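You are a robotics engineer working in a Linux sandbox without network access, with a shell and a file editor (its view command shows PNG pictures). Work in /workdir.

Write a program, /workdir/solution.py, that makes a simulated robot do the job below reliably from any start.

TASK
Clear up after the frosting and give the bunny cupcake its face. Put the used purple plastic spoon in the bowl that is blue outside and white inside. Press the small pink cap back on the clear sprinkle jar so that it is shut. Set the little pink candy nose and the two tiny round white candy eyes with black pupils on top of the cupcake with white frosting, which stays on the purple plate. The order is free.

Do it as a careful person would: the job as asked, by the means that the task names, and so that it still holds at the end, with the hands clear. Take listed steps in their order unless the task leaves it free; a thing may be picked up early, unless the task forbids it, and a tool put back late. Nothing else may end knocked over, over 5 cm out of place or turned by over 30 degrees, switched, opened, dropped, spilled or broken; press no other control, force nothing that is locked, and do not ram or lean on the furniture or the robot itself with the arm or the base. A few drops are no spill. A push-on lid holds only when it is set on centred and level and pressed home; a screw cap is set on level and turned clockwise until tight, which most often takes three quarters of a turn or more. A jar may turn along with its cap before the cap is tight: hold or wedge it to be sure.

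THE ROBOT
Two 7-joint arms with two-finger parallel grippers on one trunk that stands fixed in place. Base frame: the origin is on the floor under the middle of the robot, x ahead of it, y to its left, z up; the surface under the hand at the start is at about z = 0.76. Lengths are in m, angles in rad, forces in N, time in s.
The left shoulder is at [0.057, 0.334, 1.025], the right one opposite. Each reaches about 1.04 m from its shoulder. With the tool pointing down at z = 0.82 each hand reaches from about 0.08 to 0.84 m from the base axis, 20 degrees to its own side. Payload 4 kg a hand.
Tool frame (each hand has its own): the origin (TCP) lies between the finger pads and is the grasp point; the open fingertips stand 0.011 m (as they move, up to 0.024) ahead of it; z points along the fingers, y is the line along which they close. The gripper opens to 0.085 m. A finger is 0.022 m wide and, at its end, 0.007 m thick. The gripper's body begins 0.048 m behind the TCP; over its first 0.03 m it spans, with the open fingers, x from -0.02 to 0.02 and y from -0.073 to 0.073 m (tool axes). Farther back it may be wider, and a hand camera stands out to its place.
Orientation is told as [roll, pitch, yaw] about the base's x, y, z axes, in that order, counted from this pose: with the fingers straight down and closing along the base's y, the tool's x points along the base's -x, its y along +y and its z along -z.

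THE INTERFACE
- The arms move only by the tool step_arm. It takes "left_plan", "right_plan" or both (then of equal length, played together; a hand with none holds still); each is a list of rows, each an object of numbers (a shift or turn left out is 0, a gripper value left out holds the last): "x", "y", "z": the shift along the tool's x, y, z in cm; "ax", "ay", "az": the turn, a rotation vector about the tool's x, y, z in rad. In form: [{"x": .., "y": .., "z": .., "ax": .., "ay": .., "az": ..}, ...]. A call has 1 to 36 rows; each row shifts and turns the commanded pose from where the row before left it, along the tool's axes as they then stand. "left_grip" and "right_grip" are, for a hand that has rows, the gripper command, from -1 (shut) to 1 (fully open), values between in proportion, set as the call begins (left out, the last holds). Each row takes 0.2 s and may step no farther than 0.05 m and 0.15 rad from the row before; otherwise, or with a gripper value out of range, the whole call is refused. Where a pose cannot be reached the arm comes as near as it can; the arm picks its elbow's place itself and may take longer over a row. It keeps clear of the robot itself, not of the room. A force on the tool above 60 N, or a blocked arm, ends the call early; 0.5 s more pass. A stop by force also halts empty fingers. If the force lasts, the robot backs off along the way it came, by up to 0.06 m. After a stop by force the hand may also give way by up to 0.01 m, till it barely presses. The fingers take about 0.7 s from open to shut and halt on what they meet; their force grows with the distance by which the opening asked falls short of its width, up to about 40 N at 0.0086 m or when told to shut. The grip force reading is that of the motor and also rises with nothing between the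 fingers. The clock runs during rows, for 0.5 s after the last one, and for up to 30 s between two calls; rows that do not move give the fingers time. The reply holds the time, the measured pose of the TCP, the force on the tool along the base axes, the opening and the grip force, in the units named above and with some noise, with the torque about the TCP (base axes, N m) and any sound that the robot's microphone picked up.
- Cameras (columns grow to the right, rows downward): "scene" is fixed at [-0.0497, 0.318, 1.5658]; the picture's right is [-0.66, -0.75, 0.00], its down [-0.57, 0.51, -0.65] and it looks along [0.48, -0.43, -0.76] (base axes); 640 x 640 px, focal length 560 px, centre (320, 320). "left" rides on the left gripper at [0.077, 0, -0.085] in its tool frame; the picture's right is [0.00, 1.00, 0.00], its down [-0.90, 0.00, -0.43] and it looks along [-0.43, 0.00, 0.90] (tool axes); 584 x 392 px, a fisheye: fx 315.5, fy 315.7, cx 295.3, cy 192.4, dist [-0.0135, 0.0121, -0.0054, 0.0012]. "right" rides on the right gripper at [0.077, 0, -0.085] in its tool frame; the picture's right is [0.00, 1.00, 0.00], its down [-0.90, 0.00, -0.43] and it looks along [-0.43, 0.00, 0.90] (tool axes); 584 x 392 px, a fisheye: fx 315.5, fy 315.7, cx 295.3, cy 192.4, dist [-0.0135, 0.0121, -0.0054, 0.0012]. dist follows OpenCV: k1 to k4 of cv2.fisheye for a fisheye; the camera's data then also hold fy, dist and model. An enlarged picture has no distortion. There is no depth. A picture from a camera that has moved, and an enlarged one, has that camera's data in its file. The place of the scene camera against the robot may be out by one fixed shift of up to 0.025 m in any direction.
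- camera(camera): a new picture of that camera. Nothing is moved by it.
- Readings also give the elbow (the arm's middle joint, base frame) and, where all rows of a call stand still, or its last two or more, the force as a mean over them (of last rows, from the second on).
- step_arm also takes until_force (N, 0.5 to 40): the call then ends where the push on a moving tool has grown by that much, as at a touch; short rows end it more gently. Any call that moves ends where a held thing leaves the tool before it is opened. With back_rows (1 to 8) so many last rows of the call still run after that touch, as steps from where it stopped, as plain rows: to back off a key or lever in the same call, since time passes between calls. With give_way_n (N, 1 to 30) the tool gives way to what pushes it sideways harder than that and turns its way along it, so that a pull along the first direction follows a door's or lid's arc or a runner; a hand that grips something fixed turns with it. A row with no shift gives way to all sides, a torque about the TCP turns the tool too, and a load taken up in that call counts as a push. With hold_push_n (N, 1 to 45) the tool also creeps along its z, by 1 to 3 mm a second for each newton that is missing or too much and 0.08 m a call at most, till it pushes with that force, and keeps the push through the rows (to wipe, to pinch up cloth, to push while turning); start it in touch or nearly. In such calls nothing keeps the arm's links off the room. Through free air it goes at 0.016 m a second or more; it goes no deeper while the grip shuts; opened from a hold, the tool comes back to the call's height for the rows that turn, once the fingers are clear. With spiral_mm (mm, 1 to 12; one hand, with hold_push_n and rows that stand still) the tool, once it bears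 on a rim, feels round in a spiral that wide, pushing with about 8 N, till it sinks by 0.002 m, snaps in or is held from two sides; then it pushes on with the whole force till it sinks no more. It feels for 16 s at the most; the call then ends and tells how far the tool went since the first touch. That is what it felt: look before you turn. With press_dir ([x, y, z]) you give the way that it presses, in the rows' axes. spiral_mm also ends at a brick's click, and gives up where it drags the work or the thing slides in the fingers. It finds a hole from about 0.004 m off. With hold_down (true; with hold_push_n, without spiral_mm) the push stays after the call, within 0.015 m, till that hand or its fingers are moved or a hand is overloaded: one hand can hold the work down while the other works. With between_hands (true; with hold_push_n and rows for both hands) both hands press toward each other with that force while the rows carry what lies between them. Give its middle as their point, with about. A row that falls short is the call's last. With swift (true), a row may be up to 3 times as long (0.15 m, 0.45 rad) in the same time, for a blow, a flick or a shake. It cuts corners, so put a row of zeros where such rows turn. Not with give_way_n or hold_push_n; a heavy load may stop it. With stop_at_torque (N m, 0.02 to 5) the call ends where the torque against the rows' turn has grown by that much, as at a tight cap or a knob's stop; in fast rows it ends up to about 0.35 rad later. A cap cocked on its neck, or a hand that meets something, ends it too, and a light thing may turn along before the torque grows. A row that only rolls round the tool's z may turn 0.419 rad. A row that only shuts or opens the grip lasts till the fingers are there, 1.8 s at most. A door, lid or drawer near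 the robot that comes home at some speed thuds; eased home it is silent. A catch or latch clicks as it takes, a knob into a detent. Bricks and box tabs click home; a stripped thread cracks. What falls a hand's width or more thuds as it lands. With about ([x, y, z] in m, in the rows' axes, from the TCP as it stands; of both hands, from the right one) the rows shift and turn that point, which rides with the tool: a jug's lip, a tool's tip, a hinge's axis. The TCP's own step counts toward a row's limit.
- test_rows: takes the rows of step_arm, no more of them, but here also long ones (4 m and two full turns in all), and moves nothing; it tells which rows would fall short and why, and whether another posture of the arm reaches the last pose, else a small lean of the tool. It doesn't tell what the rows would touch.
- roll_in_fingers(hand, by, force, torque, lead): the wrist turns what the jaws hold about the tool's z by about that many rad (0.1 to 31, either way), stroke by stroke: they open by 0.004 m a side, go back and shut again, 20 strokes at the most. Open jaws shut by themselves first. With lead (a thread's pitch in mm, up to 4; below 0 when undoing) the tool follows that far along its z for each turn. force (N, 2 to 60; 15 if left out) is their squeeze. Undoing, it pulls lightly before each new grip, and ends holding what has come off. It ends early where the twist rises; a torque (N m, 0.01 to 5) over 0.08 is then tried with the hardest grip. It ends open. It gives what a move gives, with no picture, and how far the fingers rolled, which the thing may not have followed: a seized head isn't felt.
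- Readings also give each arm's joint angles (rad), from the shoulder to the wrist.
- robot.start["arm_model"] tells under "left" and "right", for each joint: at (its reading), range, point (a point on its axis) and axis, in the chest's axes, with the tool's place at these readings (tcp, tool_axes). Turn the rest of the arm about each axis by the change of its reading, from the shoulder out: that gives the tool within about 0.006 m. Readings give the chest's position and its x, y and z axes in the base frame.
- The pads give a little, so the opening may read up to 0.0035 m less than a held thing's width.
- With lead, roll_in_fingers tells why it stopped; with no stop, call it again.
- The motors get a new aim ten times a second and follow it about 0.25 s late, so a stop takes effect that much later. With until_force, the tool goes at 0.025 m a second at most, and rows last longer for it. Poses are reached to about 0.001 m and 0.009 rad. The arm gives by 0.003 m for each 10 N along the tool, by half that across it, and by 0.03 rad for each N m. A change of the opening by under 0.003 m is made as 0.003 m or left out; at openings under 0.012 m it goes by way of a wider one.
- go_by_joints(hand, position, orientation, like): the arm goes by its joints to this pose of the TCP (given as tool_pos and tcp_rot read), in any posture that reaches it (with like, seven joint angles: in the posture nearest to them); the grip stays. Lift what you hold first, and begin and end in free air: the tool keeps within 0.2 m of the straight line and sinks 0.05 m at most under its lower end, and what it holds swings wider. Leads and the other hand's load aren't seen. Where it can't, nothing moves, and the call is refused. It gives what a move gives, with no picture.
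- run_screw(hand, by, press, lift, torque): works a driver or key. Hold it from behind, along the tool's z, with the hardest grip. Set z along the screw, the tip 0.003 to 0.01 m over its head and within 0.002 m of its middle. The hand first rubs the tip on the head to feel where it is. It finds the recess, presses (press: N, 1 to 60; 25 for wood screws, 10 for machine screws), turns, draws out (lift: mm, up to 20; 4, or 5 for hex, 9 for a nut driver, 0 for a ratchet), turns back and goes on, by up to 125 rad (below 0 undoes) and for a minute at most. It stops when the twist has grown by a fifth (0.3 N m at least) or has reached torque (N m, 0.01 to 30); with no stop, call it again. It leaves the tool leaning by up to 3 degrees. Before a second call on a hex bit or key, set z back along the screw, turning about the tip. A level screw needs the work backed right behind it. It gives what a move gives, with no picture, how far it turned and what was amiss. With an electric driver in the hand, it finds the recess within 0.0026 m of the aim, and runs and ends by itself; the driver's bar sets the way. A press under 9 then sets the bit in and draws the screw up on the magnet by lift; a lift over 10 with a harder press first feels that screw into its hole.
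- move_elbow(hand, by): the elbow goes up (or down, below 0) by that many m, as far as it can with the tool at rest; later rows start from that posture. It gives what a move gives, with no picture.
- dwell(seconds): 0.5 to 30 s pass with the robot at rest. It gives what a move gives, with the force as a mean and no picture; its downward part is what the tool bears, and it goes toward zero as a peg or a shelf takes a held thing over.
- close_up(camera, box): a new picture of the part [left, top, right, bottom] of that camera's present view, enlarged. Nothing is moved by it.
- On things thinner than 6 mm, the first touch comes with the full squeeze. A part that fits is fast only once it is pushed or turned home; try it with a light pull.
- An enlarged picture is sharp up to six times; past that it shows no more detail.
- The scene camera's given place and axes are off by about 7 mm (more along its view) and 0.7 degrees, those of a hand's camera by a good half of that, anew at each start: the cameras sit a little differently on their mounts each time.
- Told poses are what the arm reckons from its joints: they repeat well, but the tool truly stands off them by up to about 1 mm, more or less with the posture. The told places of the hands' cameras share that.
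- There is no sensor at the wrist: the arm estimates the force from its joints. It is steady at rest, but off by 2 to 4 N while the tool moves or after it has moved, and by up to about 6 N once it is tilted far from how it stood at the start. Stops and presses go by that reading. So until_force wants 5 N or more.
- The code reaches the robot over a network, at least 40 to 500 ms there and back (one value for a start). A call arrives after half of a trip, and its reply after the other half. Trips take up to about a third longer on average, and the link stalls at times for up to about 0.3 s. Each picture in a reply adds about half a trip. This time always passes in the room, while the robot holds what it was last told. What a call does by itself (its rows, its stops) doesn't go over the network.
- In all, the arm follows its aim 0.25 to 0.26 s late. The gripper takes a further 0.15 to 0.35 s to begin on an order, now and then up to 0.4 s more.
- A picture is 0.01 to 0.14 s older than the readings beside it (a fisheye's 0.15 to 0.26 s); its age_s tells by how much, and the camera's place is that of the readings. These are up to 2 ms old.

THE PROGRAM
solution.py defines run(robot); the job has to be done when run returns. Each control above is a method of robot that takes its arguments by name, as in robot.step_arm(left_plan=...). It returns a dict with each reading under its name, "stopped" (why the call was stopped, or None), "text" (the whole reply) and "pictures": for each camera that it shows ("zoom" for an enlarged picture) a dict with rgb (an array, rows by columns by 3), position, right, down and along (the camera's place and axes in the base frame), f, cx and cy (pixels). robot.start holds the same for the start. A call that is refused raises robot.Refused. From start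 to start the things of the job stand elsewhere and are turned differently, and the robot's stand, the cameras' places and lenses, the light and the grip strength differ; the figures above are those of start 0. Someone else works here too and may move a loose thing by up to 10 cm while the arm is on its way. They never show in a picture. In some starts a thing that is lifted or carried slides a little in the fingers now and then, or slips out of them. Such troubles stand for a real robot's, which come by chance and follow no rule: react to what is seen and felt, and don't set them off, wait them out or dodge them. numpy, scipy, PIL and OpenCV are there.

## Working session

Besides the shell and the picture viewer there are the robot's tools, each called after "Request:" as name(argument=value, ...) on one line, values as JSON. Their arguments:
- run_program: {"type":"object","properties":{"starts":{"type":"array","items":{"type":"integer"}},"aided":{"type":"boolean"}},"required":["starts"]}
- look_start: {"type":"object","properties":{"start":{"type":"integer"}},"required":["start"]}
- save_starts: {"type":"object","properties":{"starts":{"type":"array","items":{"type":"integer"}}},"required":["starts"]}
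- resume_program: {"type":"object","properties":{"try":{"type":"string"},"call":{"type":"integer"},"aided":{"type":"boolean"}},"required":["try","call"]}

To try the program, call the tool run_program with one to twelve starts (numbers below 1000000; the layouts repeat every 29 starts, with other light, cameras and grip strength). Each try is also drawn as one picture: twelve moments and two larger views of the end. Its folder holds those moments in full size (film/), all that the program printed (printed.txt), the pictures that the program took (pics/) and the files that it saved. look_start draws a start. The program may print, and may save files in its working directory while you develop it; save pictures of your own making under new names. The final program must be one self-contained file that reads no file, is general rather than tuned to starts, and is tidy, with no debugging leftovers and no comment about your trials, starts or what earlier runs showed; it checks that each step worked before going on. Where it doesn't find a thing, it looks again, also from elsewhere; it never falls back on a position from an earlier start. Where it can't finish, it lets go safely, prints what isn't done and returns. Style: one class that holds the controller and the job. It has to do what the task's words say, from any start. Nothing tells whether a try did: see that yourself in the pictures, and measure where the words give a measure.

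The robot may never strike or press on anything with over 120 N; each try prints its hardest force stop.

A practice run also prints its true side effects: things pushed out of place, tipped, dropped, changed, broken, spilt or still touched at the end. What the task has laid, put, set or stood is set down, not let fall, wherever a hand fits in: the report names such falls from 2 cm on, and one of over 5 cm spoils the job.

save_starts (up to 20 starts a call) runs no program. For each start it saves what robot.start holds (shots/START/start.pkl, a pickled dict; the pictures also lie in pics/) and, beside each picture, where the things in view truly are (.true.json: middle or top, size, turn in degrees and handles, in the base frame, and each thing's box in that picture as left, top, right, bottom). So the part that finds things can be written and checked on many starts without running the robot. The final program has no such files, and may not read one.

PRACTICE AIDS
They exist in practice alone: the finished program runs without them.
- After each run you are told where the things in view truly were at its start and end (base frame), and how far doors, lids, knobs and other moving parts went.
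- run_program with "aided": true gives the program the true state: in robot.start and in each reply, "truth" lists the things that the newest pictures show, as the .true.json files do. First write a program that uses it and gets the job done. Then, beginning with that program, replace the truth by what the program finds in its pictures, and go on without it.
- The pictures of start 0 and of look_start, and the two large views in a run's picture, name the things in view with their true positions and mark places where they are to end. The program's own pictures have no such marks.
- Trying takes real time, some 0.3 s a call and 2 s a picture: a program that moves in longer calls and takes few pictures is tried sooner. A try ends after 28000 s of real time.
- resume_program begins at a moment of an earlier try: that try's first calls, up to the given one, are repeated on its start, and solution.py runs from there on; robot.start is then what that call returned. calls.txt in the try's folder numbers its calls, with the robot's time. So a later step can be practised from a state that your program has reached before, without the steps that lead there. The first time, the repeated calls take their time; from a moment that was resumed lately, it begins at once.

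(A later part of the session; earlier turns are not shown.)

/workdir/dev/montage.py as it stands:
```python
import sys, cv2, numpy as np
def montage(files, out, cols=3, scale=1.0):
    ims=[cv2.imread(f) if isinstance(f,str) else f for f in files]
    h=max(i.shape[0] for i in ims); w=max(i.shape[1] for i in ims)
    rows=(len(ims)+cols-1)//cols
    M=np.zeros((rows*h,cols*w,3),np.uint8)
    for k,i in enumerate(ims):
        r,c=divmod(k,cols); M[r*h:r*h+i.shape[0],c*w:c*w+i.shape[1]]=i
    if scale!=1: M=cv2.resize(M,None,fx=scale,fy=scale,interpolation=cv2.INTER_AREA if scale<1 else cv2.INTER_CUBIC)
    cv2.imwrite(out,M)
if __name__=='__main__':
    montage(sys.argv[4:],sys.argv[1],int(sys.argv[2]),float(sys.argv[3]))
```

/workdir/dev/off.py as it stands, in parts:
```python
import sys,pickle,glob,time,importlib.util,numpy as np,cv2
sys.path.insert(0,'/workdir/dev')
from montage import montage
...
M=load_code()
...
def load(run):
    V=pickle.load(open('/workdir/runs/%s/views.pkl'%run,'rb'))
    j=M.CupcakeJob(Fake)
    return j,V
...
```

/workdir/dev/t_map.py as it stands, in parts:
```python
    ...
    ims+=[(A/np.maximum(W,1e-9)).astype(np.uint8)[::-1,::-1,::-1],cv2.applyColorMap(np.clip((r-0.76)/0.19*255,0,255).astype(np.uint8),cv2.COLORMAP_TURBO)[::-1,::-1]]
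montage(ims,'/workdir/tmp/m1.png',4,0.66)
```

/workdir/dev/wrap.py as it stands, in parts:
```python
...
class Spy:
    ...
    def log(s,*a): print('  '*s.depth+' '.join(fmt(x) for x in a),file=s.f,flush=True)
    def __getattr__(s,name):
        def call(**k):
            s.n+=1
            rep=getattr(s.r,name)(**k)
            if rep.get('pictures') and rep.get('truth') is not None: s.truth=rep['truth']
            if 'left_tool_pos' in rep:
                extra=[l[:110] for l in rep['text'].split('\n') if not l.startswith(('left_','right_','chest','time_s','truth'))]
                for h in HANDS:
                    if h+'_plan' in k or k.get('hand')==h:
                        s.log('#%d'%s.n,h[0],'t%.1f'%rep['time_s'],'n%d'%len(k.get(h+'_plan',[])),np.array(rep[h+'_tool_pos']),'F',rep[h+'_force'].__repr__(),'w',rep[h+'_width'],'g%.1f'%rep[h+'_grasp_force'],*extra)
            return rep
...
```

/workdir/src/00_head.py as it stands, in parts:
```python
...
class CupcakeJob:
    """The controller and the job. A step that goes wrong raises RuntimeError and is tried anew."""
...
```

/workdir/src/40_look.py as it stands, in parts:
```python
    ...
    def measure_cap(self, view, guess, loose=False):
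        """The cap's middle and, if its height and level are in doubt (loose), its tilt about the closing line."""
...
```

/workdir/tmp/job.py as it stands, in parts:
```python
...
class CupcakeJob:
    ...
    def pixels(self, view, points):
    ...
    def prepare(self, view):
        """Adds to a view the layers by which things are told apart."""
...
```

```bash
cd /workdir; head -90 runs/013_start1/log.txt | cut -c1-190
```

```text
> survey
  #1 l t1.0 n2 [0.4311 0.1592 1.1364] F [0.0, -0.1, -0.2] w 0.0850 g0.0 left joints allow a turn about the tool's z of: [0.524, -5.934] right joints allow a turn about the tool's z of: [5.76
  #1 r t1.0 n2 [0.4159 -0.1957 1.1361] F [0.0, 0.1, 0.1] w 0.0850 g0.0 left joints allow a turn about the tool's z of: [0.524, -5.934] right joints allow a turn about the tool's z of: [5.76,
  #2 l t8.8 n36 [0.5107 0.3761 1.0390] F [-1.9, 0.9, 0.3] w 0.0850 g0.0 left joints allow a turn about the tool's z of: [4.189, -2.967] right joints allow a turn about the tool's z of: [4.36
  #2 r t8.8 n36 [0.5204 -0.0205 1.0008] F [0.0, -0.4, 2.1] w 0.0850 g0.0 left joints allow a turn about the tool's z of: [4.189, -2.967] right joints allow a turn about the tool's z of: [4.3
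  #3 l t10.9 n7 [0.5200 0.4002 1.0289] F [-1.4, 2.0, -1.3] w 0.0850 g0.2 left joints allow a turn about the tool's z of: [5.411, -2.618] right joints allow a turn about the tool's z of: [4.3
  #3 r t10.9 n7 [0.5204 -0.0204 1.0008] F [0.0, -0.5, 2.0] w 0.0850 g0.0 left joints allow a turn about the tool's z of: [5.411, -2.618] right joints allow a turn about the tool's z of: [4.3
  #4 VIEW 0
  #5 VIEW 1
  #6 l t13.9 n9 [0.5197 0.2003 0.9993] F [0.0, 1.4, 0.8] w 0.0850 g0.0 left joints allow a turn about the tool's z of: [5.76, -2.094] right joints allow a turn about the tool's z of: [5.411,
  #6 r t13.9 n9 [0.5192 -0.2798 1.0301] F [-1.1, 1.9, -0.8] w 0.0850 g0.0 left joints allow a turn about the tool's z of: [5.76, -2.094] right joints allow a turn about the tool's z of: [5.4
  #7 VIEW 2
  #8 VIEW 3
  #9 l t18.5 n17 [0.5803 0.1803 1.0308] F [-1.9, 1.1, -0.2] w 0.0850 g0.0 left joints allow a turn about the tool's z of: [3.665, -3.142] right joints allow a turn about the tool's z of: [3.
  #9 r t18.5 n17 [0.5499 -0.3199 1.0298] F [-1.8, 0.4, -0.5] w 0.0850 g0.0 left joints allow a turn about the tool's z of: [3.665, -3.142] right joints allow a turn about the tool's z of: [3
  #10 VIEW 4
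  #11 VIEW 5
  #12 l t23.1 n17 [0.5200 0.2194 1.0303] F [-1.5, 2.2, -0.6] w 0.0850 g0.0 left joints allow a turn about the tool's z of: [2.618, -5.236] right joints allow a turn about the tool's z of: [2
  #12 r t23.1 n17 [0.5211 -0.1998 1.0005] F [-0.5, -0.8, -0.6] w 0.0850 g0.0 left joints allow a turn about the tool's z of: [2.618, -5.236] right joints allow a turn about the tool's z of: 
  #13 VIEW 6
  #14 VIEW 7
  #15 l t26.3 n10 [0.5202 0.0004 0.9988] F [-1.8, 1.7, -1.3] w 0.0850 g0.0 left joints allow a turn about the tool's z of: [2.443, -4.363] right joints allow a turn about the tool's z of: [2
  #15 r t26.3 n10 [0.5196 -0.4800 1.0304] F [-1.2, -0.4, 1.0] w 0.0850 g0.0 left joints allow a turn about the tool's z of: [2.443, -4.363] right joints allow a turn about the tool's z of: [
  #16 VIEW 8
  #17 VIEW 9
  #18 l t31.1 n6 [0.5200 0.0001 0.9989] F [-1.3, 1.4, -0.8] w 0.0203 g0.0 left joints allow a turn about the tool's z of: [2.443, -4.363] right joints allow a turn about the tool's z of: [2.
  #18 r t31.1 n6 [0.5197 -0.4799 1.0304] F [-1.3, -0.5, 1.1] w 0.0203 g0.1 left joints allow a turn about the tool's z of: [2.443, -4.363] right joints allow a turn about the tool's z of: [2
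  #19 VIEW 10
  #20 VIEW 11
< survey None middle 0.0015 0.0022 
      cap ([0.4285 0.1414 0.7660])  
      jar ([0.4087 0.0601 0.8300], [0.3640 0.0760 0.8300], [0.7588 -0.0857 0.8300], [0.7509 -0.0227 0.8300])  
      bowl ([0.5608 -0.2488 0.8280], [0.9412 0.1015 0.8280])  
      cupcake ()  
      nose ([0.5925 0.1535 0.7630])  
      eye ([0.6413 0.0453 0.7620], [0.7104 0.1794 0.7620])  
      spoon ([0.5219 -0.3801 0.7650])  cpu6.1
> shut_jar
  > find jar
    > park right
      #21 r t40.0 n19 [0.3593 -0.4405 1.0397] F [-0.9, -0.5, 0.5] w 0.0203 g0.1 right joints allow a turn about the tool's z of: [3.316, -2.618]
    > peer left jar [0.4087 0.0601 0.8300] 0
      #22 l t42.9 n11 [0.4084 0.0454 0.9552] F [-2.1, 1.5, -2.1] w 0.0850 g0.0 left joints allow a turn about the tool's z of: [3.142, -5.061]
      #23 VIEW 12
    > measure left jar [0.4087 0.0601 0.8300]
      #24 VIEW 13
      > measure_jar [0.4087 0.0601 0.8300] 0.0280
      < measure_jar [0.4063 0.0570 0.8640] ERR[jar] mm [-1.7  2. ] z 0.812 tilt 0 fit 0.8503 cpu0.1
    < measure [0.4063 0.0570 0.8640] ERR[jar] mm [-1.7  2. ] z 0.812 tilt 0 cpu0.2
  > best_pose left ([0.4063 0.0570 0.9030 0.2823 0.0000], [0.4074 0.0573 0.9030 0.2823 0.0700], [0.4084 0.0576 0.9029 0.2823 0.1300], [0.4095 0.0579 0.9027 0.2823 0.2000] ..) 0.0680 ([0.4063
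  < best_pose [0.4063 0.0570 0.9030 1.5773 0.0000] cpu0.1
  > find cap left
    > peer left cap [0.4285 0.1414 0.7660] 0
      #25 l t46.4 n10 [0.4282 0.1808 0.9200] F [-1.2, 2.2, -1.2] w 0.0850 g0.0 left joints allow a turn about the tool's z of: [3.142, -5.411]
      #26 VIEW 14
    > measure left cap [0.4285 0.1414 0.7660]
      #27 VIEW 15
      > measure_cap [0.4285 0.1414 0.7650]
      < measure_cap ([0.4284 0.1427 0.7650], 0.0000) ERR[cap] mm [-1.6  2.7] z 0.765 tilt 0 fit 0.5940 cpu0.0
    < measure [0.4284 0.1427 0.7650] ERR[cap] mm [-1.6  2.7] z 0.765 tilt 0 cpu0.1
  > pick left cap [0.4284 0.1427 0.7650] ((0.4798, 0.0000), (0.5794, 0.0000), (0.6790, 0.0000), (0.7786, 0.0000) ..)
    > best_pose left ([0.4291 0.1414 0.7775 0.4798 0.0000], [0.4292 0.1415 0.7775 0.5794 0.0000], [0.4294 0.1416 0.7775 0.6790 0.0000], [0.4295 0.1417 0.7775 0.7786 0.0000] ..) 0.0680 ([0.42
    < best_pose [0.4297 0.1435 0.7775 2.0736 0.0000] cpu0.1
    #28 l t49.8 n10 [0.4297 0.1436 0.8957] F [-0.1, 1.5, -0.2] w 0.0683 g0.1 left joints allow a turn about the tool's z of: [3.491, -4.712]
    #29 l t54.6 n21 [0.4298 0.1434 0.8076] F [-0.7, 0.4, 0.3] w 0.0683 g0.0 left joints allow a turn about the tool's z of: [3.491, -4.712]
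    > measure left cap [0.4284 0.1427 0.7650]
      #30 VIEW 16
      > measure_cap [0.4284 0.1427 0.7650]
      < measure_cap ([0.4279 0.1423 0.7650], 0.0000) ERR[cap] mm [-2.1  2.3] z 0.765 tilt 0 fit 0.7018 cpu0.0
    < measure [0.4279 0.1423 0.7650] ERR[cap] mm [-2.1  2.3] z 0.765 tilt 0 cpu0.1
    #31 l t56.4 n4 [0.4298 0.1435 0.7930] F [-0.7, 0.5, 0.9] w 0.0683 g0.1 left joints allow a turn about the tool's z of: [3.491, -4.712]
    #32 l t58.2 n6 [0.4287 0.1422 0.7831] F [-1.8, 1.4, -0.5] w 0.0683 g0.0 left joints allow a turn about the tool's z of: [3.491, -4.712]
    #33 l t59.7 n4 [0.4294 0.1433 0.7820] F [-2.4, 2.0, -0.9] w 0.0683 g0.1 left joints allow a turn about the tool's z of: [3.491, -4.712]
    #34 l t62.1 n12 [0.4298 0.1436 0.7769] F [-2.2, 1.8, 0.2] w 0.0683 g0.3 left joints allow a turn about the tool's z of: [3.491, -4.712] stopped in row 9 (left hand): the force on the too
    #35 l t62.9 n1 [0.4298 0.1434 0.7806] F [-0.8, 2.3, -0.6] w 0.0683 g0.1 left joints allow a turn about the tool's z of: [3.491, -4.712]
    > close_on left cap
      #36 l t65.0 n4 [0.4298 0.1434 0.7807] F [-0.8, 2.4, -0.4] w 0.0534 g18.4 left joints allow a turn about the tool's z of: [3.491, -4.712]
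    #37 l t66.8 n6 [0.4293 0.1435 0.7951] F [-0.4, 2.9, -1.0] w 0.0534 g18.3 left joints allow a turn about the tool's z of: [3.491, -4.712]
    > check_load
      #38 VIEW 17
      > measure_cap [0.4273 0.1422 0.7794]
      < measure_cap (None, 0)  fit 0.3892 cpu0.0
      !! RuntimeError the cap does not sit right in the fingers
    !! RuntimeError the cap does not sit right in the fingers
  !! RuntimeError the cap does not sit right in the fingers
> recover
  > put_back
    #39 l t68.8 n5 [0.4302 0.1428 0.7866] F [-1.1, 1.9, -0.6] w 0.0534 g18.1 left joints allow a turn about the tool's z of: [3.491, -4.712]
    #40 l t70.8 n7 [0.4304 0.1434 0.7808] F [-1.4, 1.9, 2.2] w 0.0534 g18.8 left joints allow a turn about the tool's z of: [3.491, -4.712]
    > lose
```

```bash
cd /workdir; sed -i "s/if not l.startswith(('left_','right_','chest','time_s','truth'))/if not l.startswith(('left_','right_','chest','time_s','truth','left joints','right joints'))/" dev/wrap.py
cat > dev/lg.sh <<'E'
#!/bin/bash
# lg.sh run pattern
sed -e 's/\(left\|right\) joints allow a turn about the tool.s z of: \[[^]]*\]//g' -e 's/^ *//' /workdir/runs/$1/log.txt | grep -E "$2" | cut -c1-${3:-170}
E
chmod +x dev/lg.sh
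cat > dev/sv.py <<'E'
import sys,pickle,cv2,numpy as np
sys.path.insert(0,'/workdir/dev')
from montage import montage
# sv.py cols size run:idx,idx run:idx ...
cols=int(sys.argv[1]); size=int(sys.argv[2]); ims=[]
for a in sys.argv[3:]:
    run,idx=a.split(':'); V=pickle.load(open('/workdir/runs/%s/views.pkl'%run,'rb'))['views']
    for i in eval('['+idx+']'):
        im=V[i]['rgb'][...,::-1].copy(); im=cv2.resize(im,None,fx=size/im.shape[1],fy=size/im.shape[1],interpolation=cv2.INTER_AREA)
        cv2.putText(im,'%s:%d'%(run.replace('start',''),i),(3,14),0,0.45,(0,255,255),1); ims.append(im)
montage(ims,'/workdir/tmp/m1.png',cols,1)
E
for s in 29 1 4 13; do echo == $s; dev/lg.sh 013_start$s "^< (measure_cap|measure_jar|candies)|^< survey|^cupcake|^!! .*(not|moved)|VIEW" 150 | awk '/VIEW/{v=$3;next}{print v, $0}' | uniq | awk '!/!!/ || !s[$0]++' | sed -e 's/cpu.*//' | head -32; done
```

```text
== 29
11 < survey None middle 0.0008 0.0019 
11 cupcake ([0.3568 0.0183 0.8020])  
13 < measure_jar [0.3451 0.1728 0.8640] ERR[jar] mm [-0.9  1.8] z 0.812 tilt 0 fit 0.9360 
15 < measure_cap (None, 0)  fit 0.5238 
17 < measure_cap (None, 0)  fit 0.4967 
27 < survey None middle 0.0008 0.0019 
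27 cupcake ([0.3570 0.0183 0.8020])  
29 < measure_cap (None, 0)  fit 0.4953 
31 < measure_cap (None, 0)  fit 0.4814 
31 !! RuntimeError the cap was not found
33 < measure_jar [0.3454 0.1709 0.8640] ERR[jar] mm [-0.6 -0.1] z 0.812 tilt 0 fit 0.8632 
35 < measure_cap (None, 0)  fit 0.4955 
37 < measure_cap (None, 0)  fit 0.5081 
47 < survey None middle 0.0008 0.0019 
47 cupcake ([0.3570 0.0182 0.8020])  
49 < measure_cap (None, 0)  fit 0.5184 
51 < measure_cap (None, 0)  fit 0.4732 
51 !! RuntimeError the cap was not found
53 < measure_jar [0.3452 0.1710 0.8640] ERR[jar] mm [-0.8 -0. ] z 0.812 tilt 0 fit 0.8674 
55 < measure_cap (None, 0)  fit 0.5015 
57 < measure_cap (None, 0)  fit 0.4925 
67 < survey None middle 0.0008 0.0019 
67 cupcake ([0.3569 0.0184 0.8020])  
69 < measure_cap (None, 0)  fit 0.4794 
71 < measure_cap (None, 0)  fit 0.4764 
71 !! RuntimeError the cap was not found
73 < candies ([0.5749 0.1665 0.7625]) ERR[nose] mm [-0.1 -0.5] z 0.762 tilt 0 fit (1.0000) 
74 < candies () fit (0.0000) 
74 !! RuntimeError the nose has been moved
76 < candies () fit (0.1600) 
78 < candies ([0.6163 0.1272 0.7625]) ERR[nose] mm [-0.7  0.2] z 0.762 tilt 0 fit (0.9900) 
79 < candies ([0.6157 0.1272 0.7625]) ERR[nose] mm [-1.3  0.2] z 0.762 tilt 0 fit (0.9900) 
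== 1
11 < survey None middle 0.0015 0.0022 
11 cupcake ()  
13 < measure_jar [0.4063 0.0570 0.8640] ERR[jar] mm [-1.7  2. ] z 0.812 tilt 0 fit 0.8503 
15 < measure_cap ([0.4284 0.1427 0.7650], 0.0000) ERR[cap] mm [-1.6  2.7] z 0.765 tilt 0 fit 0.5940 
16 < measure_cap ([0.4279 0.1423 0.7650], 0.0000) ERR[cap] mm [-2.1  2.3] z 0.765 tilt 0 fit 0.7018 
17 < measure_cap (None, 0)  fit 0.3892 
17 !! RuntimeError the cap does not sit right in the fingers
19 < measure_jar [0.4059 0.0565 0.8640] ERR[jar] mm [-2.1  1.5] z 0.812 tilt 0 fit 0.8349 
21 < measure_cap ([0.4304 0.1413 0.7650], 0.0000) ERR[cap] mm [-1.6  0.3] z 0.765 tilt 0 fit 0.5973 
22 < measure_cap ([0.4308 0.1409 0.7650], 0.0000) ERR[cap] mm [-1.2 -0.1] z 0.765 tilt 0 fit 0.6288 
23 < measure_cap (None, 0)  fit 0.3976 
23 !! RuntimeError the cap does not sit right in the fingers
25 < measure_jar [0.4068 0.0552 0.8640] ERR[jar] mm [-1.2  0.2] z 0.812 tilt 0 fit 0.8582 
27 < measure_cap ([0.4308 0.1436 0.7650], 0.0000) ERR[cap] mm [-0.2  0.6] z 0.765 tilt 0 fit 0.6250 
28 < measure_cap ([0.4302 0.1425 0.7650], 0.0000) ERR[cap] mm [-0.8 -0.5] z 0.765 tilt 0 fit 0.6508 
29 < measure_cap (None, 0)  fit 0.3887 
29 !! RuntimeError the cap does not sit right in the fingers
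31 < candies ([0.5923 0.1522 0.7625]) ERR[nose] mm [-0.7  0.2] z 0.762 tilt 0 fit (0.9900) 
32 < candies ([0.5919 0.1522 0.7625]) ERR[nose] mm [-1.1  0.2] z 0.762 tilt 0 fit (1.0000) 
33 < candies ([0.5912 0.1552 0.7766]) ERR[nose] mm [-1.8  1.2] z 0.776 tilt 0 fit (0.6300) 
33 !! RuntimeError the cupcake was not found
35 < candies ([0.5926 0.1538 0.7625]) ERR[nose] mm [-1.4  0.8] z 0.762 tilt 0 fit (1.0000) 
36 < candies ([0.5925 0.1535 0.7625]) ERR[nose] mm [-1.5  0.5] z 0.762 tilt 0 fit (1.0000) 
37 < candies ([0.5920 0.1556 0.7764]) ERR[nose] mm [-1.   1.6] z 0.776 tilt 0 fit (0.7000) 
37 !! RuntimeError the cupcake was not found
39 < candies ([0.5929 0.1539 0.7625]) ERR[nose] mm [-1.1 -0.1] z 0.762 tilt 0 fit (0.9900) 
40 < candies ([0.5928 0.1536 0.7625]) ERR[nose] mm [-1.2 -0.4] z 0.762 tilt 0 fit (1.0000) 
41 < candies ([0.5927 0.1561 0.7765]) ERR[nose] mm [-1.3  1.1] z 0.776 tilt 0 fit (0.7200) 
41 !! RuntimeError the cupcake was not found
43 < candies ([0.6402 0.0448 0.7620]) ERR[eye] mm [-1.8  0.8] z 0.762 tilt 0 fit (1.0500) 
44 < candies ([0.6402 0.0450 0.7620]) ERR[eye] mm [-1.8  1. ] z 0.762 tilt 0 fit (1.0400) 
45 < candies () fit (0.1800) 
== 4
11 < survey None middle 0.0014 0.0016 
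11 cupcake ([0.3821 -0.0320 0.8020])  
13 < measure_jar [0.6473 0.2667 0.8640] ERR[jar] mm [-0.7  1.7] z 0.812 tilt 0 fit 0.8937 
15 < measure_cap (None, 0)  fit 0.5256 
17 < measure_cap (None, 0)  fit 0.5377 
27 < survey None middle 0.0014 0.0016 
27 cupcake ([0.3825 -0.0321 0.8020])  
29 < measure_cap (None, 0)  fit 0.4945 
31 < measure_cap (None, 0)  fit 0.5066 
31 !! RuntimeError the cap was not found
33 < measure_jar [0.6473 0.2651 0.8640] ERR[jar] mm [-0.7  0.1] z 0.812 tilt 0 fit 0.8910 
35 < measure_cap (None, 0)  fit 0.5468 
37 < measure_cap (None, 0)  fit 0.5320 
47 < survey None middle 0.0014 0.0016 
47 cupcake ([0.3824 -0.0320 0.8020])  
49 < measure_cap (None, 0)  fit 0.5432 
51 < measure_cap (None, 0)  fit 0.5050 
51 !! RuntimeError the cap was not found
53 < measure_jar [0.6476 0.2647 0.8640] ERR[jar] mm [-0.4 -0.3] z 0.812 tilt 0 fit 0.8860 
55 < measure_cap (None, 0)  fit 0.5213 
57 < measure_cap (None, 0)  fit 0.5233 
67 < survey None middle 0.0014 0.0016 
67 cupcake ([0.3823 -0.0318 0.8020])  
69 < measure_cap (None, 0)  fit 0.5370 
71 < measure_cap (None, 0)  fit 0.5251 
71 !! RuntimeError the cap was not found
73 < candies ([0.6133 0.2074 0.7625]) ERR[nose] mm [-0.7 -0.6] z 0.762 tilt 0 fit (0.9700) 
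74 < candies ([0.6128 0.2103 0.7625]) ERR[nose] mm [-1.2  2.3] z 0.762 tilt 0 fit (1.0000) 
75 < candies ([0.6123 0.2107 0.7762]) ERR[nose] mm [-0.7  2.7] z 0.776 tilt 0 fit (0.8400) 
78 < candies () fit (0.1000) 
78 !! RuntimeError the nose does not sit right in the fingers
80 < candies () fit (0.3800) 
== 13
11 < survey None middle 0.0003 0.0014 
11 cupcake ([0.3585 -0.0806 0.8020])  
13 < measure_jar [0.7422 0.0764 0.8640] ERR[jar] mm [0.2 2.4] z 0.812 tilt 0 fit 0.9066 
15 < measure_cap ([0.3803 0.1432 0.7650], 0.0000) ERR[cap] mm [0.3 3.2] z 0.765 tilt 0 fit 0.5948 
16 < measure_cap ([0.3786 0.1406 0.7650], 0.0000) ERR[cap] mm [-1.4  0.6] z 0.765 tilt 0 fit 0.6282 
17 < measure_cap (None, 0)  fit 0.4045 
17 !! RuntimeError the cap does not sit right in the fingers
19 < measure_jar [0.7420 0.0765 0.8640] ERR[jar] mm [0.  2.5] z 0.812 tilt 0 fit 0.9074 
21 < measure_cap ([0.3799 0.1424 0.7650], 0.0000) ERR[cap] mm [-0.1  1.4] z 0.765 tilt 0 fit 0.5793 
22 < measure_cap ([0.3794 0.1422 0.7650], 0.0000) ERR[cap] mm [-0.6  1.2] z 0.765 tilt 0 fit 0.6382 
23 < measure_cap (None, 0)  fit 0.4075 
23 !! RuntimeError the cap does not sit right in the fingers
25 < measure_jar [0.7423 0.0767 0.8640] ERR[jar] mm [0.3 2.7] z 0.812 tilt 0 fit 0.8872 
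27 < measure_cap ([0.3807 0.1436 0.7650], 0.0000) ERR[cap] mm [-0.3  2.6] z 0.765 tilt 0 fit 0.5632 
28 < measure_cap ([0.3806 0.1423 0.7650], 0.0000) ERR[cap] mm [-0.4  1.3] z 0.765 tilt 0 fit 0.6341 
29 < measure_cap (None, 0)  fit 0.4026 
29 !! RuntimeError the cap does not sit right in the fingers
31 < candies ([0.5634 -0.0858 0.7625]) ERR[nose] mm [-0.6 -0.8] z 0.762 tilt 0 fit (1.0000) 
32 < candies ([0.5631 -0.0857 0.7625]) ERR[nose] mm [-0.9 -0.7] z 0.762 tilt 0 fit (1.0000) 
33 < candies () fit (0.1400) 
33 !! RuntimeError the nose does not sit right in the fingers
35 < candies ([0.5626 -0.0835 0.7625]) ERR[nose] mm [-0.4 -0.5] z 0.762 tilt 0 fit (1.0000) 
36 < candies ([0.5627 -0.0835 0.7625]) ERR[nose] mm [-0.3 -0.5] z 0.762 tilt 0 fit (1.0000) 
37 < candies () fit (0.0600) 
37 !! RuntimeError the nose does not sit right in the fingers
39 < candies ([0.5629 -0.0820 0.7625]) ERR[nose] mm [-1.1 -1. ] z 0.762 tilt 0 fit (0.9900) 
40 < candies ([0.5628 -0.0819 0.7625]) ERR[nose] mm [-1.2 -0.9] z 0.762 tilt 0 fit (1.0000) 
41 < candies () fit (0.0000) 
41 !! RuntimeError the nose does not sit right in the fingers
43 < candies ([0.6400 0.1946 0.7620]) ERR[eye] mm [0.  0.6] z 0.762 tilt 0 fit (1.1000) 
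44 < candies ([0.6415 0.1948 0.7620]) ERR[eye] mm [1.5 0.8] z 0.762 tilt 0 fit (1.0000) 
46 < candies ([0.6464 0.1923 0.7620]) ERR[eye] mm [1.4 0.3] z 0.762 tilt 0 fit (1.1100) 
```

```bash
cd /workdir; python3 dev/sv.py 5 370 013_start1:4,15,16,17,33,45 013_start29:13,15,17,79,80 013_start13:32,33,37,41 013_start4:74,75,77,78,80; for s in 1 13; do dev/lg.sh 013_start$s "." 150 | grep -A14 "close_on left eye" | head -34; done
```

```text
> close_on left eye
#152 l t261.1 n4 [0.6414 0.0462 0.7842] F [-1.6, -0.5, -0.6] w 0.0086 g2.9 
#153 l t263.0 n6 [0.6413 0.0463 0.7982] F [-0.6, 0.9, 0.1] w 0.0086 g2.9 
> check_load
#154 VIEW 45
> candies eye [0.6401 0.0451 0.7760] 0.0050
< candies () fit (0.1800) cpu0.0
!! RuntimeError the eye does not sit right in the fingers
!! RuntimeError the eye does not sit right in the fingers
!! RuntimeError the eye does not sit right in the fingers
> recover
> put_back
#155 l t264.9 n5 [0.6418 0.0462 0.7903] F [-2.3, 1.6, 0.1] w 0.0086 g2.6 
#156 l t267.0 n7 [0.6418 0.0459 0.7844] F [-2.7, 1.5, 2.9] w 0.0086 g2.6 
> lose
--
> close_on left eye
#170 l t290.2 n4 [0.6419 0.0471 0.7843] F [-2.1, 1.8, -0.3] w 0.0086 g0.5 
#171 l t291.4 n2 [0.6419 0.0474 0.7843] F [-1.5, 1.6, -0.8] w 0.0144 g0.1 
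#172 l t293.3 n4 [0.6420 0.0474 0.7843] F [-1.4, 1.6, -0.8] w 0.0086 g2.5 
#173 l t295.1 n6 [0.6423 0.0472 0.7984] F [-1.9, 0.9, -1.6] w 0.0086 g1.8 
> check_load
#174 VIEW 49
> candies eye [0.6417 0.0458 0.7761] 0.0050
< candies () fit (0.2100) cpu0.0
!! RuntimeError the eye does not sit right in the fingers
!! RuntimeError the eye does not sit right in the fingers
!! RuntimeError the eye does not sit right in the fingers
> recover
> put_back
#175 l t297.1 n5 [0.6411 0.0470 0.7901] F [-0.5, 1.2, -0.6] w 0.0086 g2.3 
--
> close_on left eye
#191 l t324.4 n4 [0.6422 0.0484 0.7846] F [-1.1, -0.3, -0.3] w 0.0086 g0.2 
> close_on left eye
#156 l t329.9 n4 [0.6407 0.1947 0.7850] F [-0.5, -0.3, 2.4] w 0.0078 g0.8 
#157 l t331.4 n2 [0.6406 0.1948 0.7840] F [-1.3, -0.4, 0.8] w 0.0141 g0.5 
#158 l t332.7 n4 [0.6416 0.1947 0.7870] F [-0.6, 0.4, 0.6] w 0.0059 g0.1  stops so far: 1, the hardest at 60 N stopped in row 2 (left hand): the force
!! RuntimeError stopped in row 2 (left hand): the force on the tool passed its limit at 60 N (the readings are from after the stop); the commanded pos
!! RuntimeError stopped in row 2 (left hand): the force on the tool passed its limit at 60 N (the readings are from after the stop); the commanded pos
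!! RuntimeError stopped in row 2 (left hand): the force on the tool passed its limit at 60 N (the readings are from after the stop); the commanded pos
> recover
> let_go left 0.0139 0.1180
#159 l t334.8 n4 [0.6416 0.1947 0.7869] F [-0.5, 0.2, -0.1] w 0.0137 g0.1  stops so far: 1, the hardest at 60 N
#160 l t338.7 n15 [0.6419 0.1947 0.9043] F [0.2, 0.1, -0.7] w 0.0137 g0.1  stops so far: 1, the hardest at 60 N
> add_candy eye
> find eye
> park right
> peer left eye [0.6400 0.1946 0.7620] 0
--
> close_on left eye
#171 l t358.3 n4 [0.6456 0.1916 0.7843] F [-1.2, 0.3, 0.0] w 0.0085 g1.0  stops so far: 1, the hardest at 60 N
#172 l t360.4 n6 [0.6458 0.1913 0.7977] F [-1.8, 0.7, 0.2] w 0.0085 g1.3  stops so far: 1, the hardest at 60 N
> check_load
#173 VIEW 48
> candies eye [0.6462 0.1916 0.7754] 0.0050
< candies () fit (0.4800) cpu0.0
!! RuntimeError the eye does not sit right in the fingers
!! RuntimeError the eye does not sit right in the fingers
!! RuntimeError the eye does not sit right in the fingers
> recover
> put_back
#174 l t363.1 n5 [0.6457 0.1919 0.7908] F [-0.7, 0.0, 0.9] w 0.0085 g0.7  stops so far: 1, the hardest at 60 N
#175 l t365.3 n7 [0.6457 0.1917 0.7843] F [-0.5, 0.8, 1.3] w 0.0085 g1.1  stops so far: 1, the hardest at 60 N
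> lose
--
> close_on left eye
#189 l t393.2 n4 [0.6469 0.1926 0.7844] F [-0.7, 0.6, 2.5] w 0.0085 g0.3  stops so far: 1, the hardest at 60 N
```

View /workdir/tmp/m1.png

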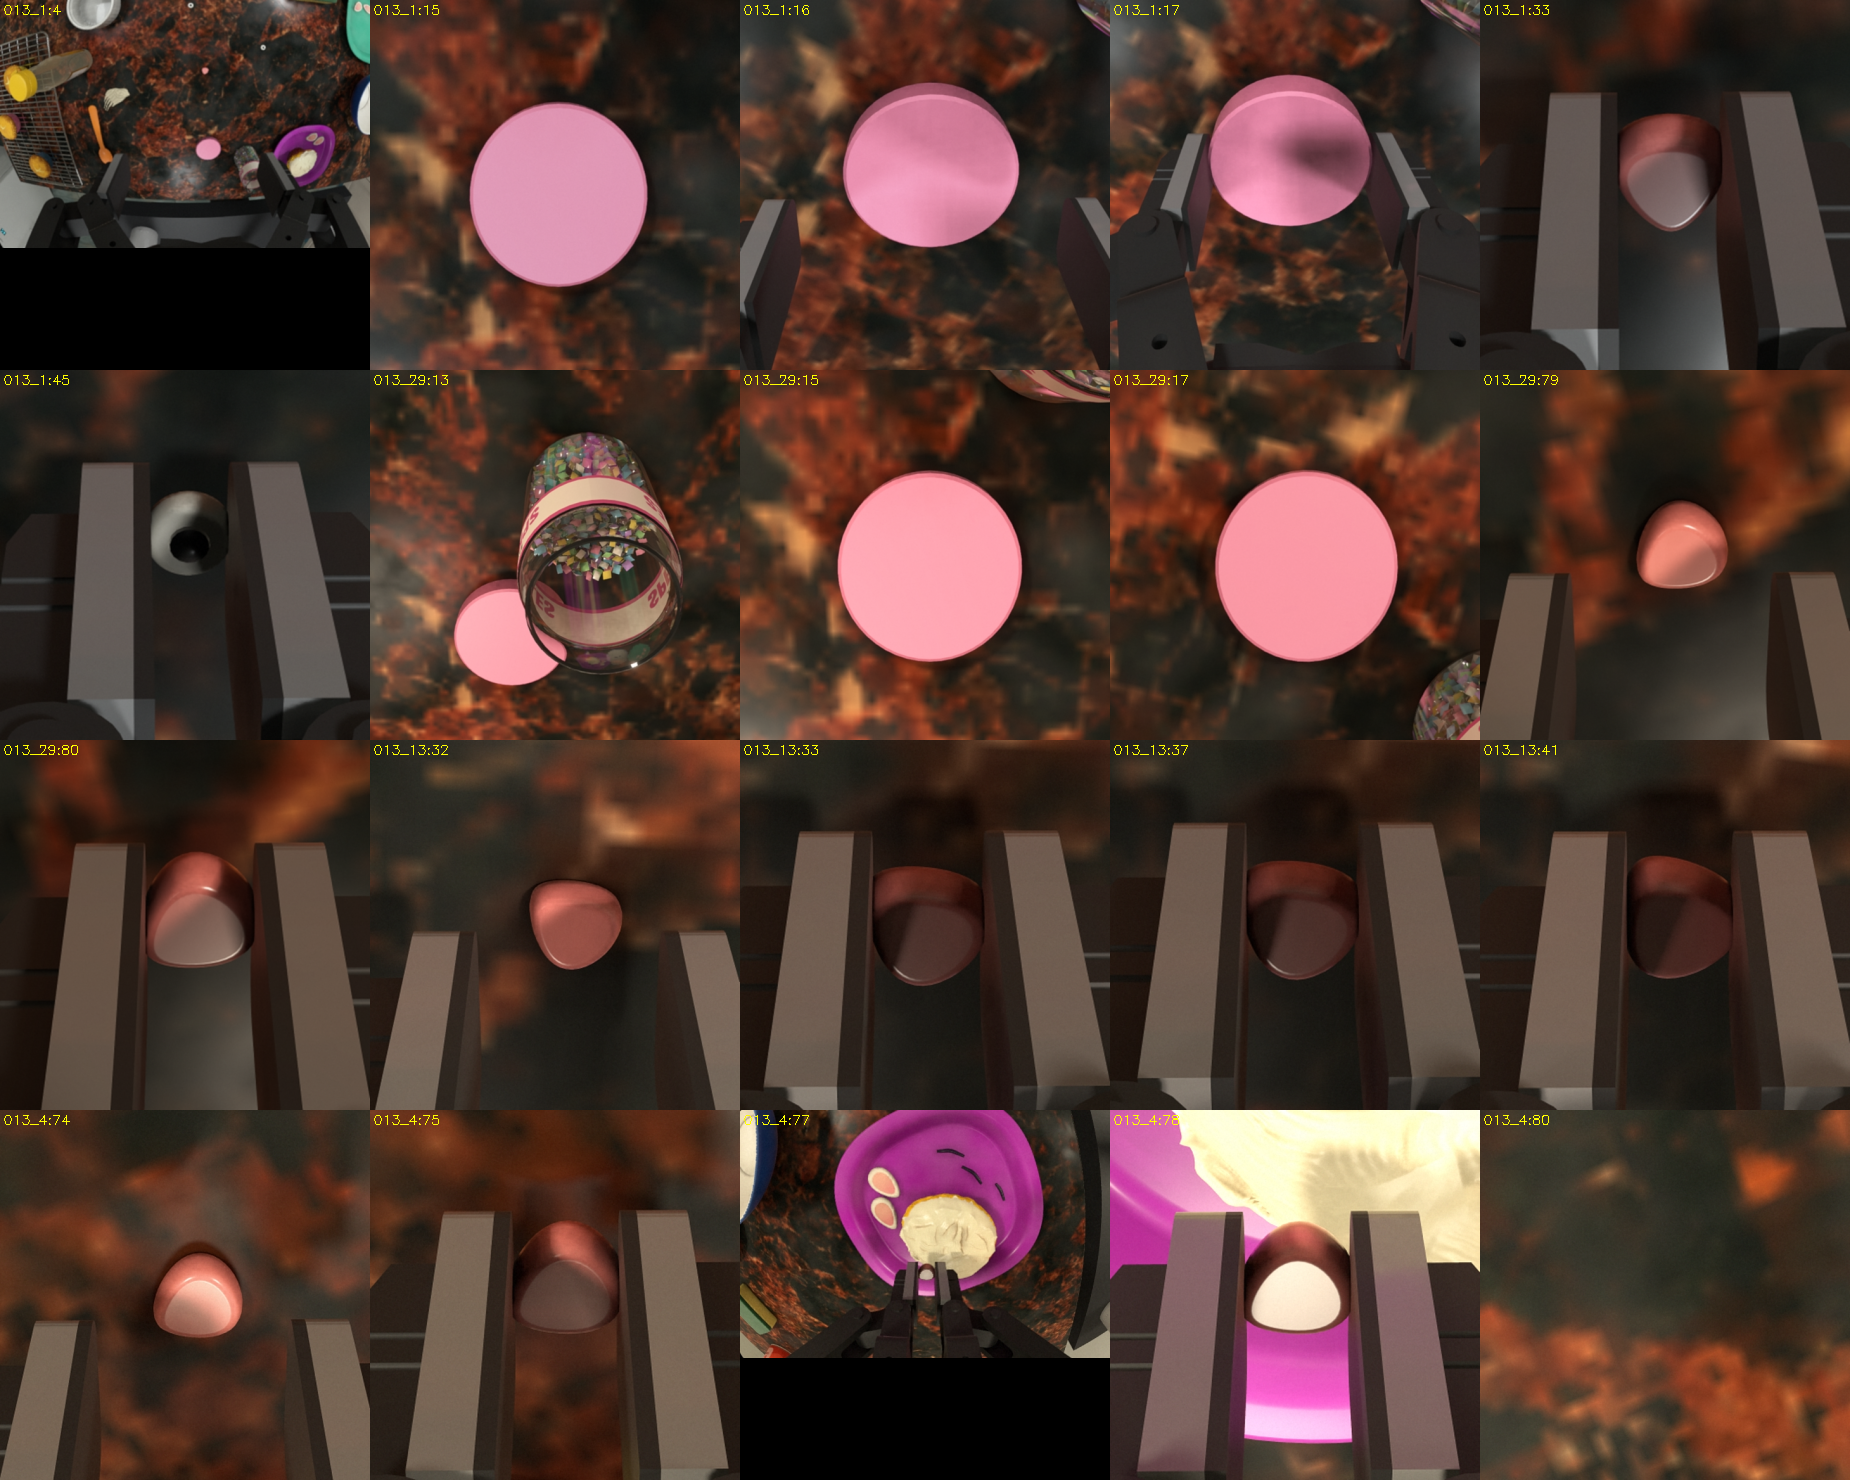

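```bash
cd /workdir; cat >> dev/off.py <<'E'
def job_of(run):
    D=pickle.load(open('/workdir/runs/%s/views.pkl'%run,'rb')); j=M.CupcakeJob(Fake)
    j.mount=D['mount']; j.middle=D['middle']; j.known=D['known']; j.votes=D['votes']
    return j,D['views']
def near(v,name,p):
    T=[t for t in v['truth'] or [] if t['name']==name]
    return min(T,key=lambda t:np.hypot(t['centre'][0]-p[0],t['centre'][1]-p[1])) if T else None
def draw(j,v,im,pts,col=(0,255,0)):
    for p in j.pixels(v,np.asarray(pts).reshape(-1,3)): cv2.circle(im,(int(p[0]*16),int(p[1]*16)),14,col,-1,cv2.LINE_AA,4)
E
cat > dev/t_ov.py <<'E'
from off import *
ims=[]
for run,idx in (('013_start1',(10,11,33,16)),('013_start29',(10,11,80,15))):
    j,V=job_of(run); print(run,{h:np.round(m*1000,1) for h,m in j.mount.items()},j.middle)
    for i in idx:
        v=j.prepare(V[i]); im=v['rgb'][...,::-1].copy(); p,R=v['tool']; print(i,im.shape,v['width'],np.round(p,4),np.round(R[:,0],2))
        if 'cap' in v['tag'] or 'shut_jar' in v['tag']:
            c,_=j.measure_cap(v,np.array(near(v,'jar cap',p)['centre'])); c=c if c is not None else np.array(near(v,'jar cap',p)['centre'])
            a=np.linspace(0,6.28,40); 
            for dz in (0.005,-0.005): draw(j,v,im,c+np.column_stack([0.027*np.cos(a),0.027*np.sin(a),dz+0*a]))
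            ims.append(im); im=cv2.cvtColor((v['pink']*255).astype(np.uint8),8)
        else:
            for e in (0,0.0015,0.0065):
                for s in (-1,1): draw(j,v,im,np.array([[0.011,s*(v['width']/2+e),z] for z in np.linspace(-0.01,0.024,12)])@R.T+p)
        ims.append(im)
montage([cv2.resize(i,(380,380)) for i in ims],'/workdir/tmp/m1.png',5,1)
E
cd dev; python3 t_ov.py
```

```text
013_start1 {'left': array([-4.7,  0.8, -5.1,  3.2,  3.7,  7.3]), 'right': array([ -0.3,  -0.8, -10.4,  -3.5,  -3.1,  -3.4])} {'left': 0.001500000000000017, 'right': 0.0022000000000000188}
10 (584, 584, 3) 0.0203 [5.200e-01 1.000e-04 9.989e-01] [-0. -1. -0.]
11 (584, 584, 3) 0.0203 [ 0.5197 -0.4799  1.0304] [-0. -1.  0.]
33 (584, 584, 3) 0.0117 [0.5921 0.1539 0.7984] [ 0.98 -0.22  0.  ]
16 (584, 584, 3) 0.0683 [0.4298 0.1434 0.8076] [ 0.48 -0.88  0.  ]
013_start29 {'left': array([-0.9, -5.8,  2.6, -5.3,  5.1,  3.5]), 'right': array([ 4.8, -1.9, -3.8, -1.9, -7.2, -1.7])} {'left': 0.0008000000000000151, 'right': 0.001900000000000018}
10 (584, 584, 3) 0.0199 [5.195e-01 6.000e-04 9.995e-01] [ 0. -1. -0.]
11 (584, 584, 3) 0.0199 [ 0.5191 -0.4797  1.0303] [-0. -1.  0.]
80 (584, 584, 3) 0.0121 [0.6155 0.1278 0.7992] [ 0.97 -0.24  0.  ]
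15 (584, 584, 3) 0.085 [0.3796 0.2801 0.9199] [ 0. -1. -0.]
```

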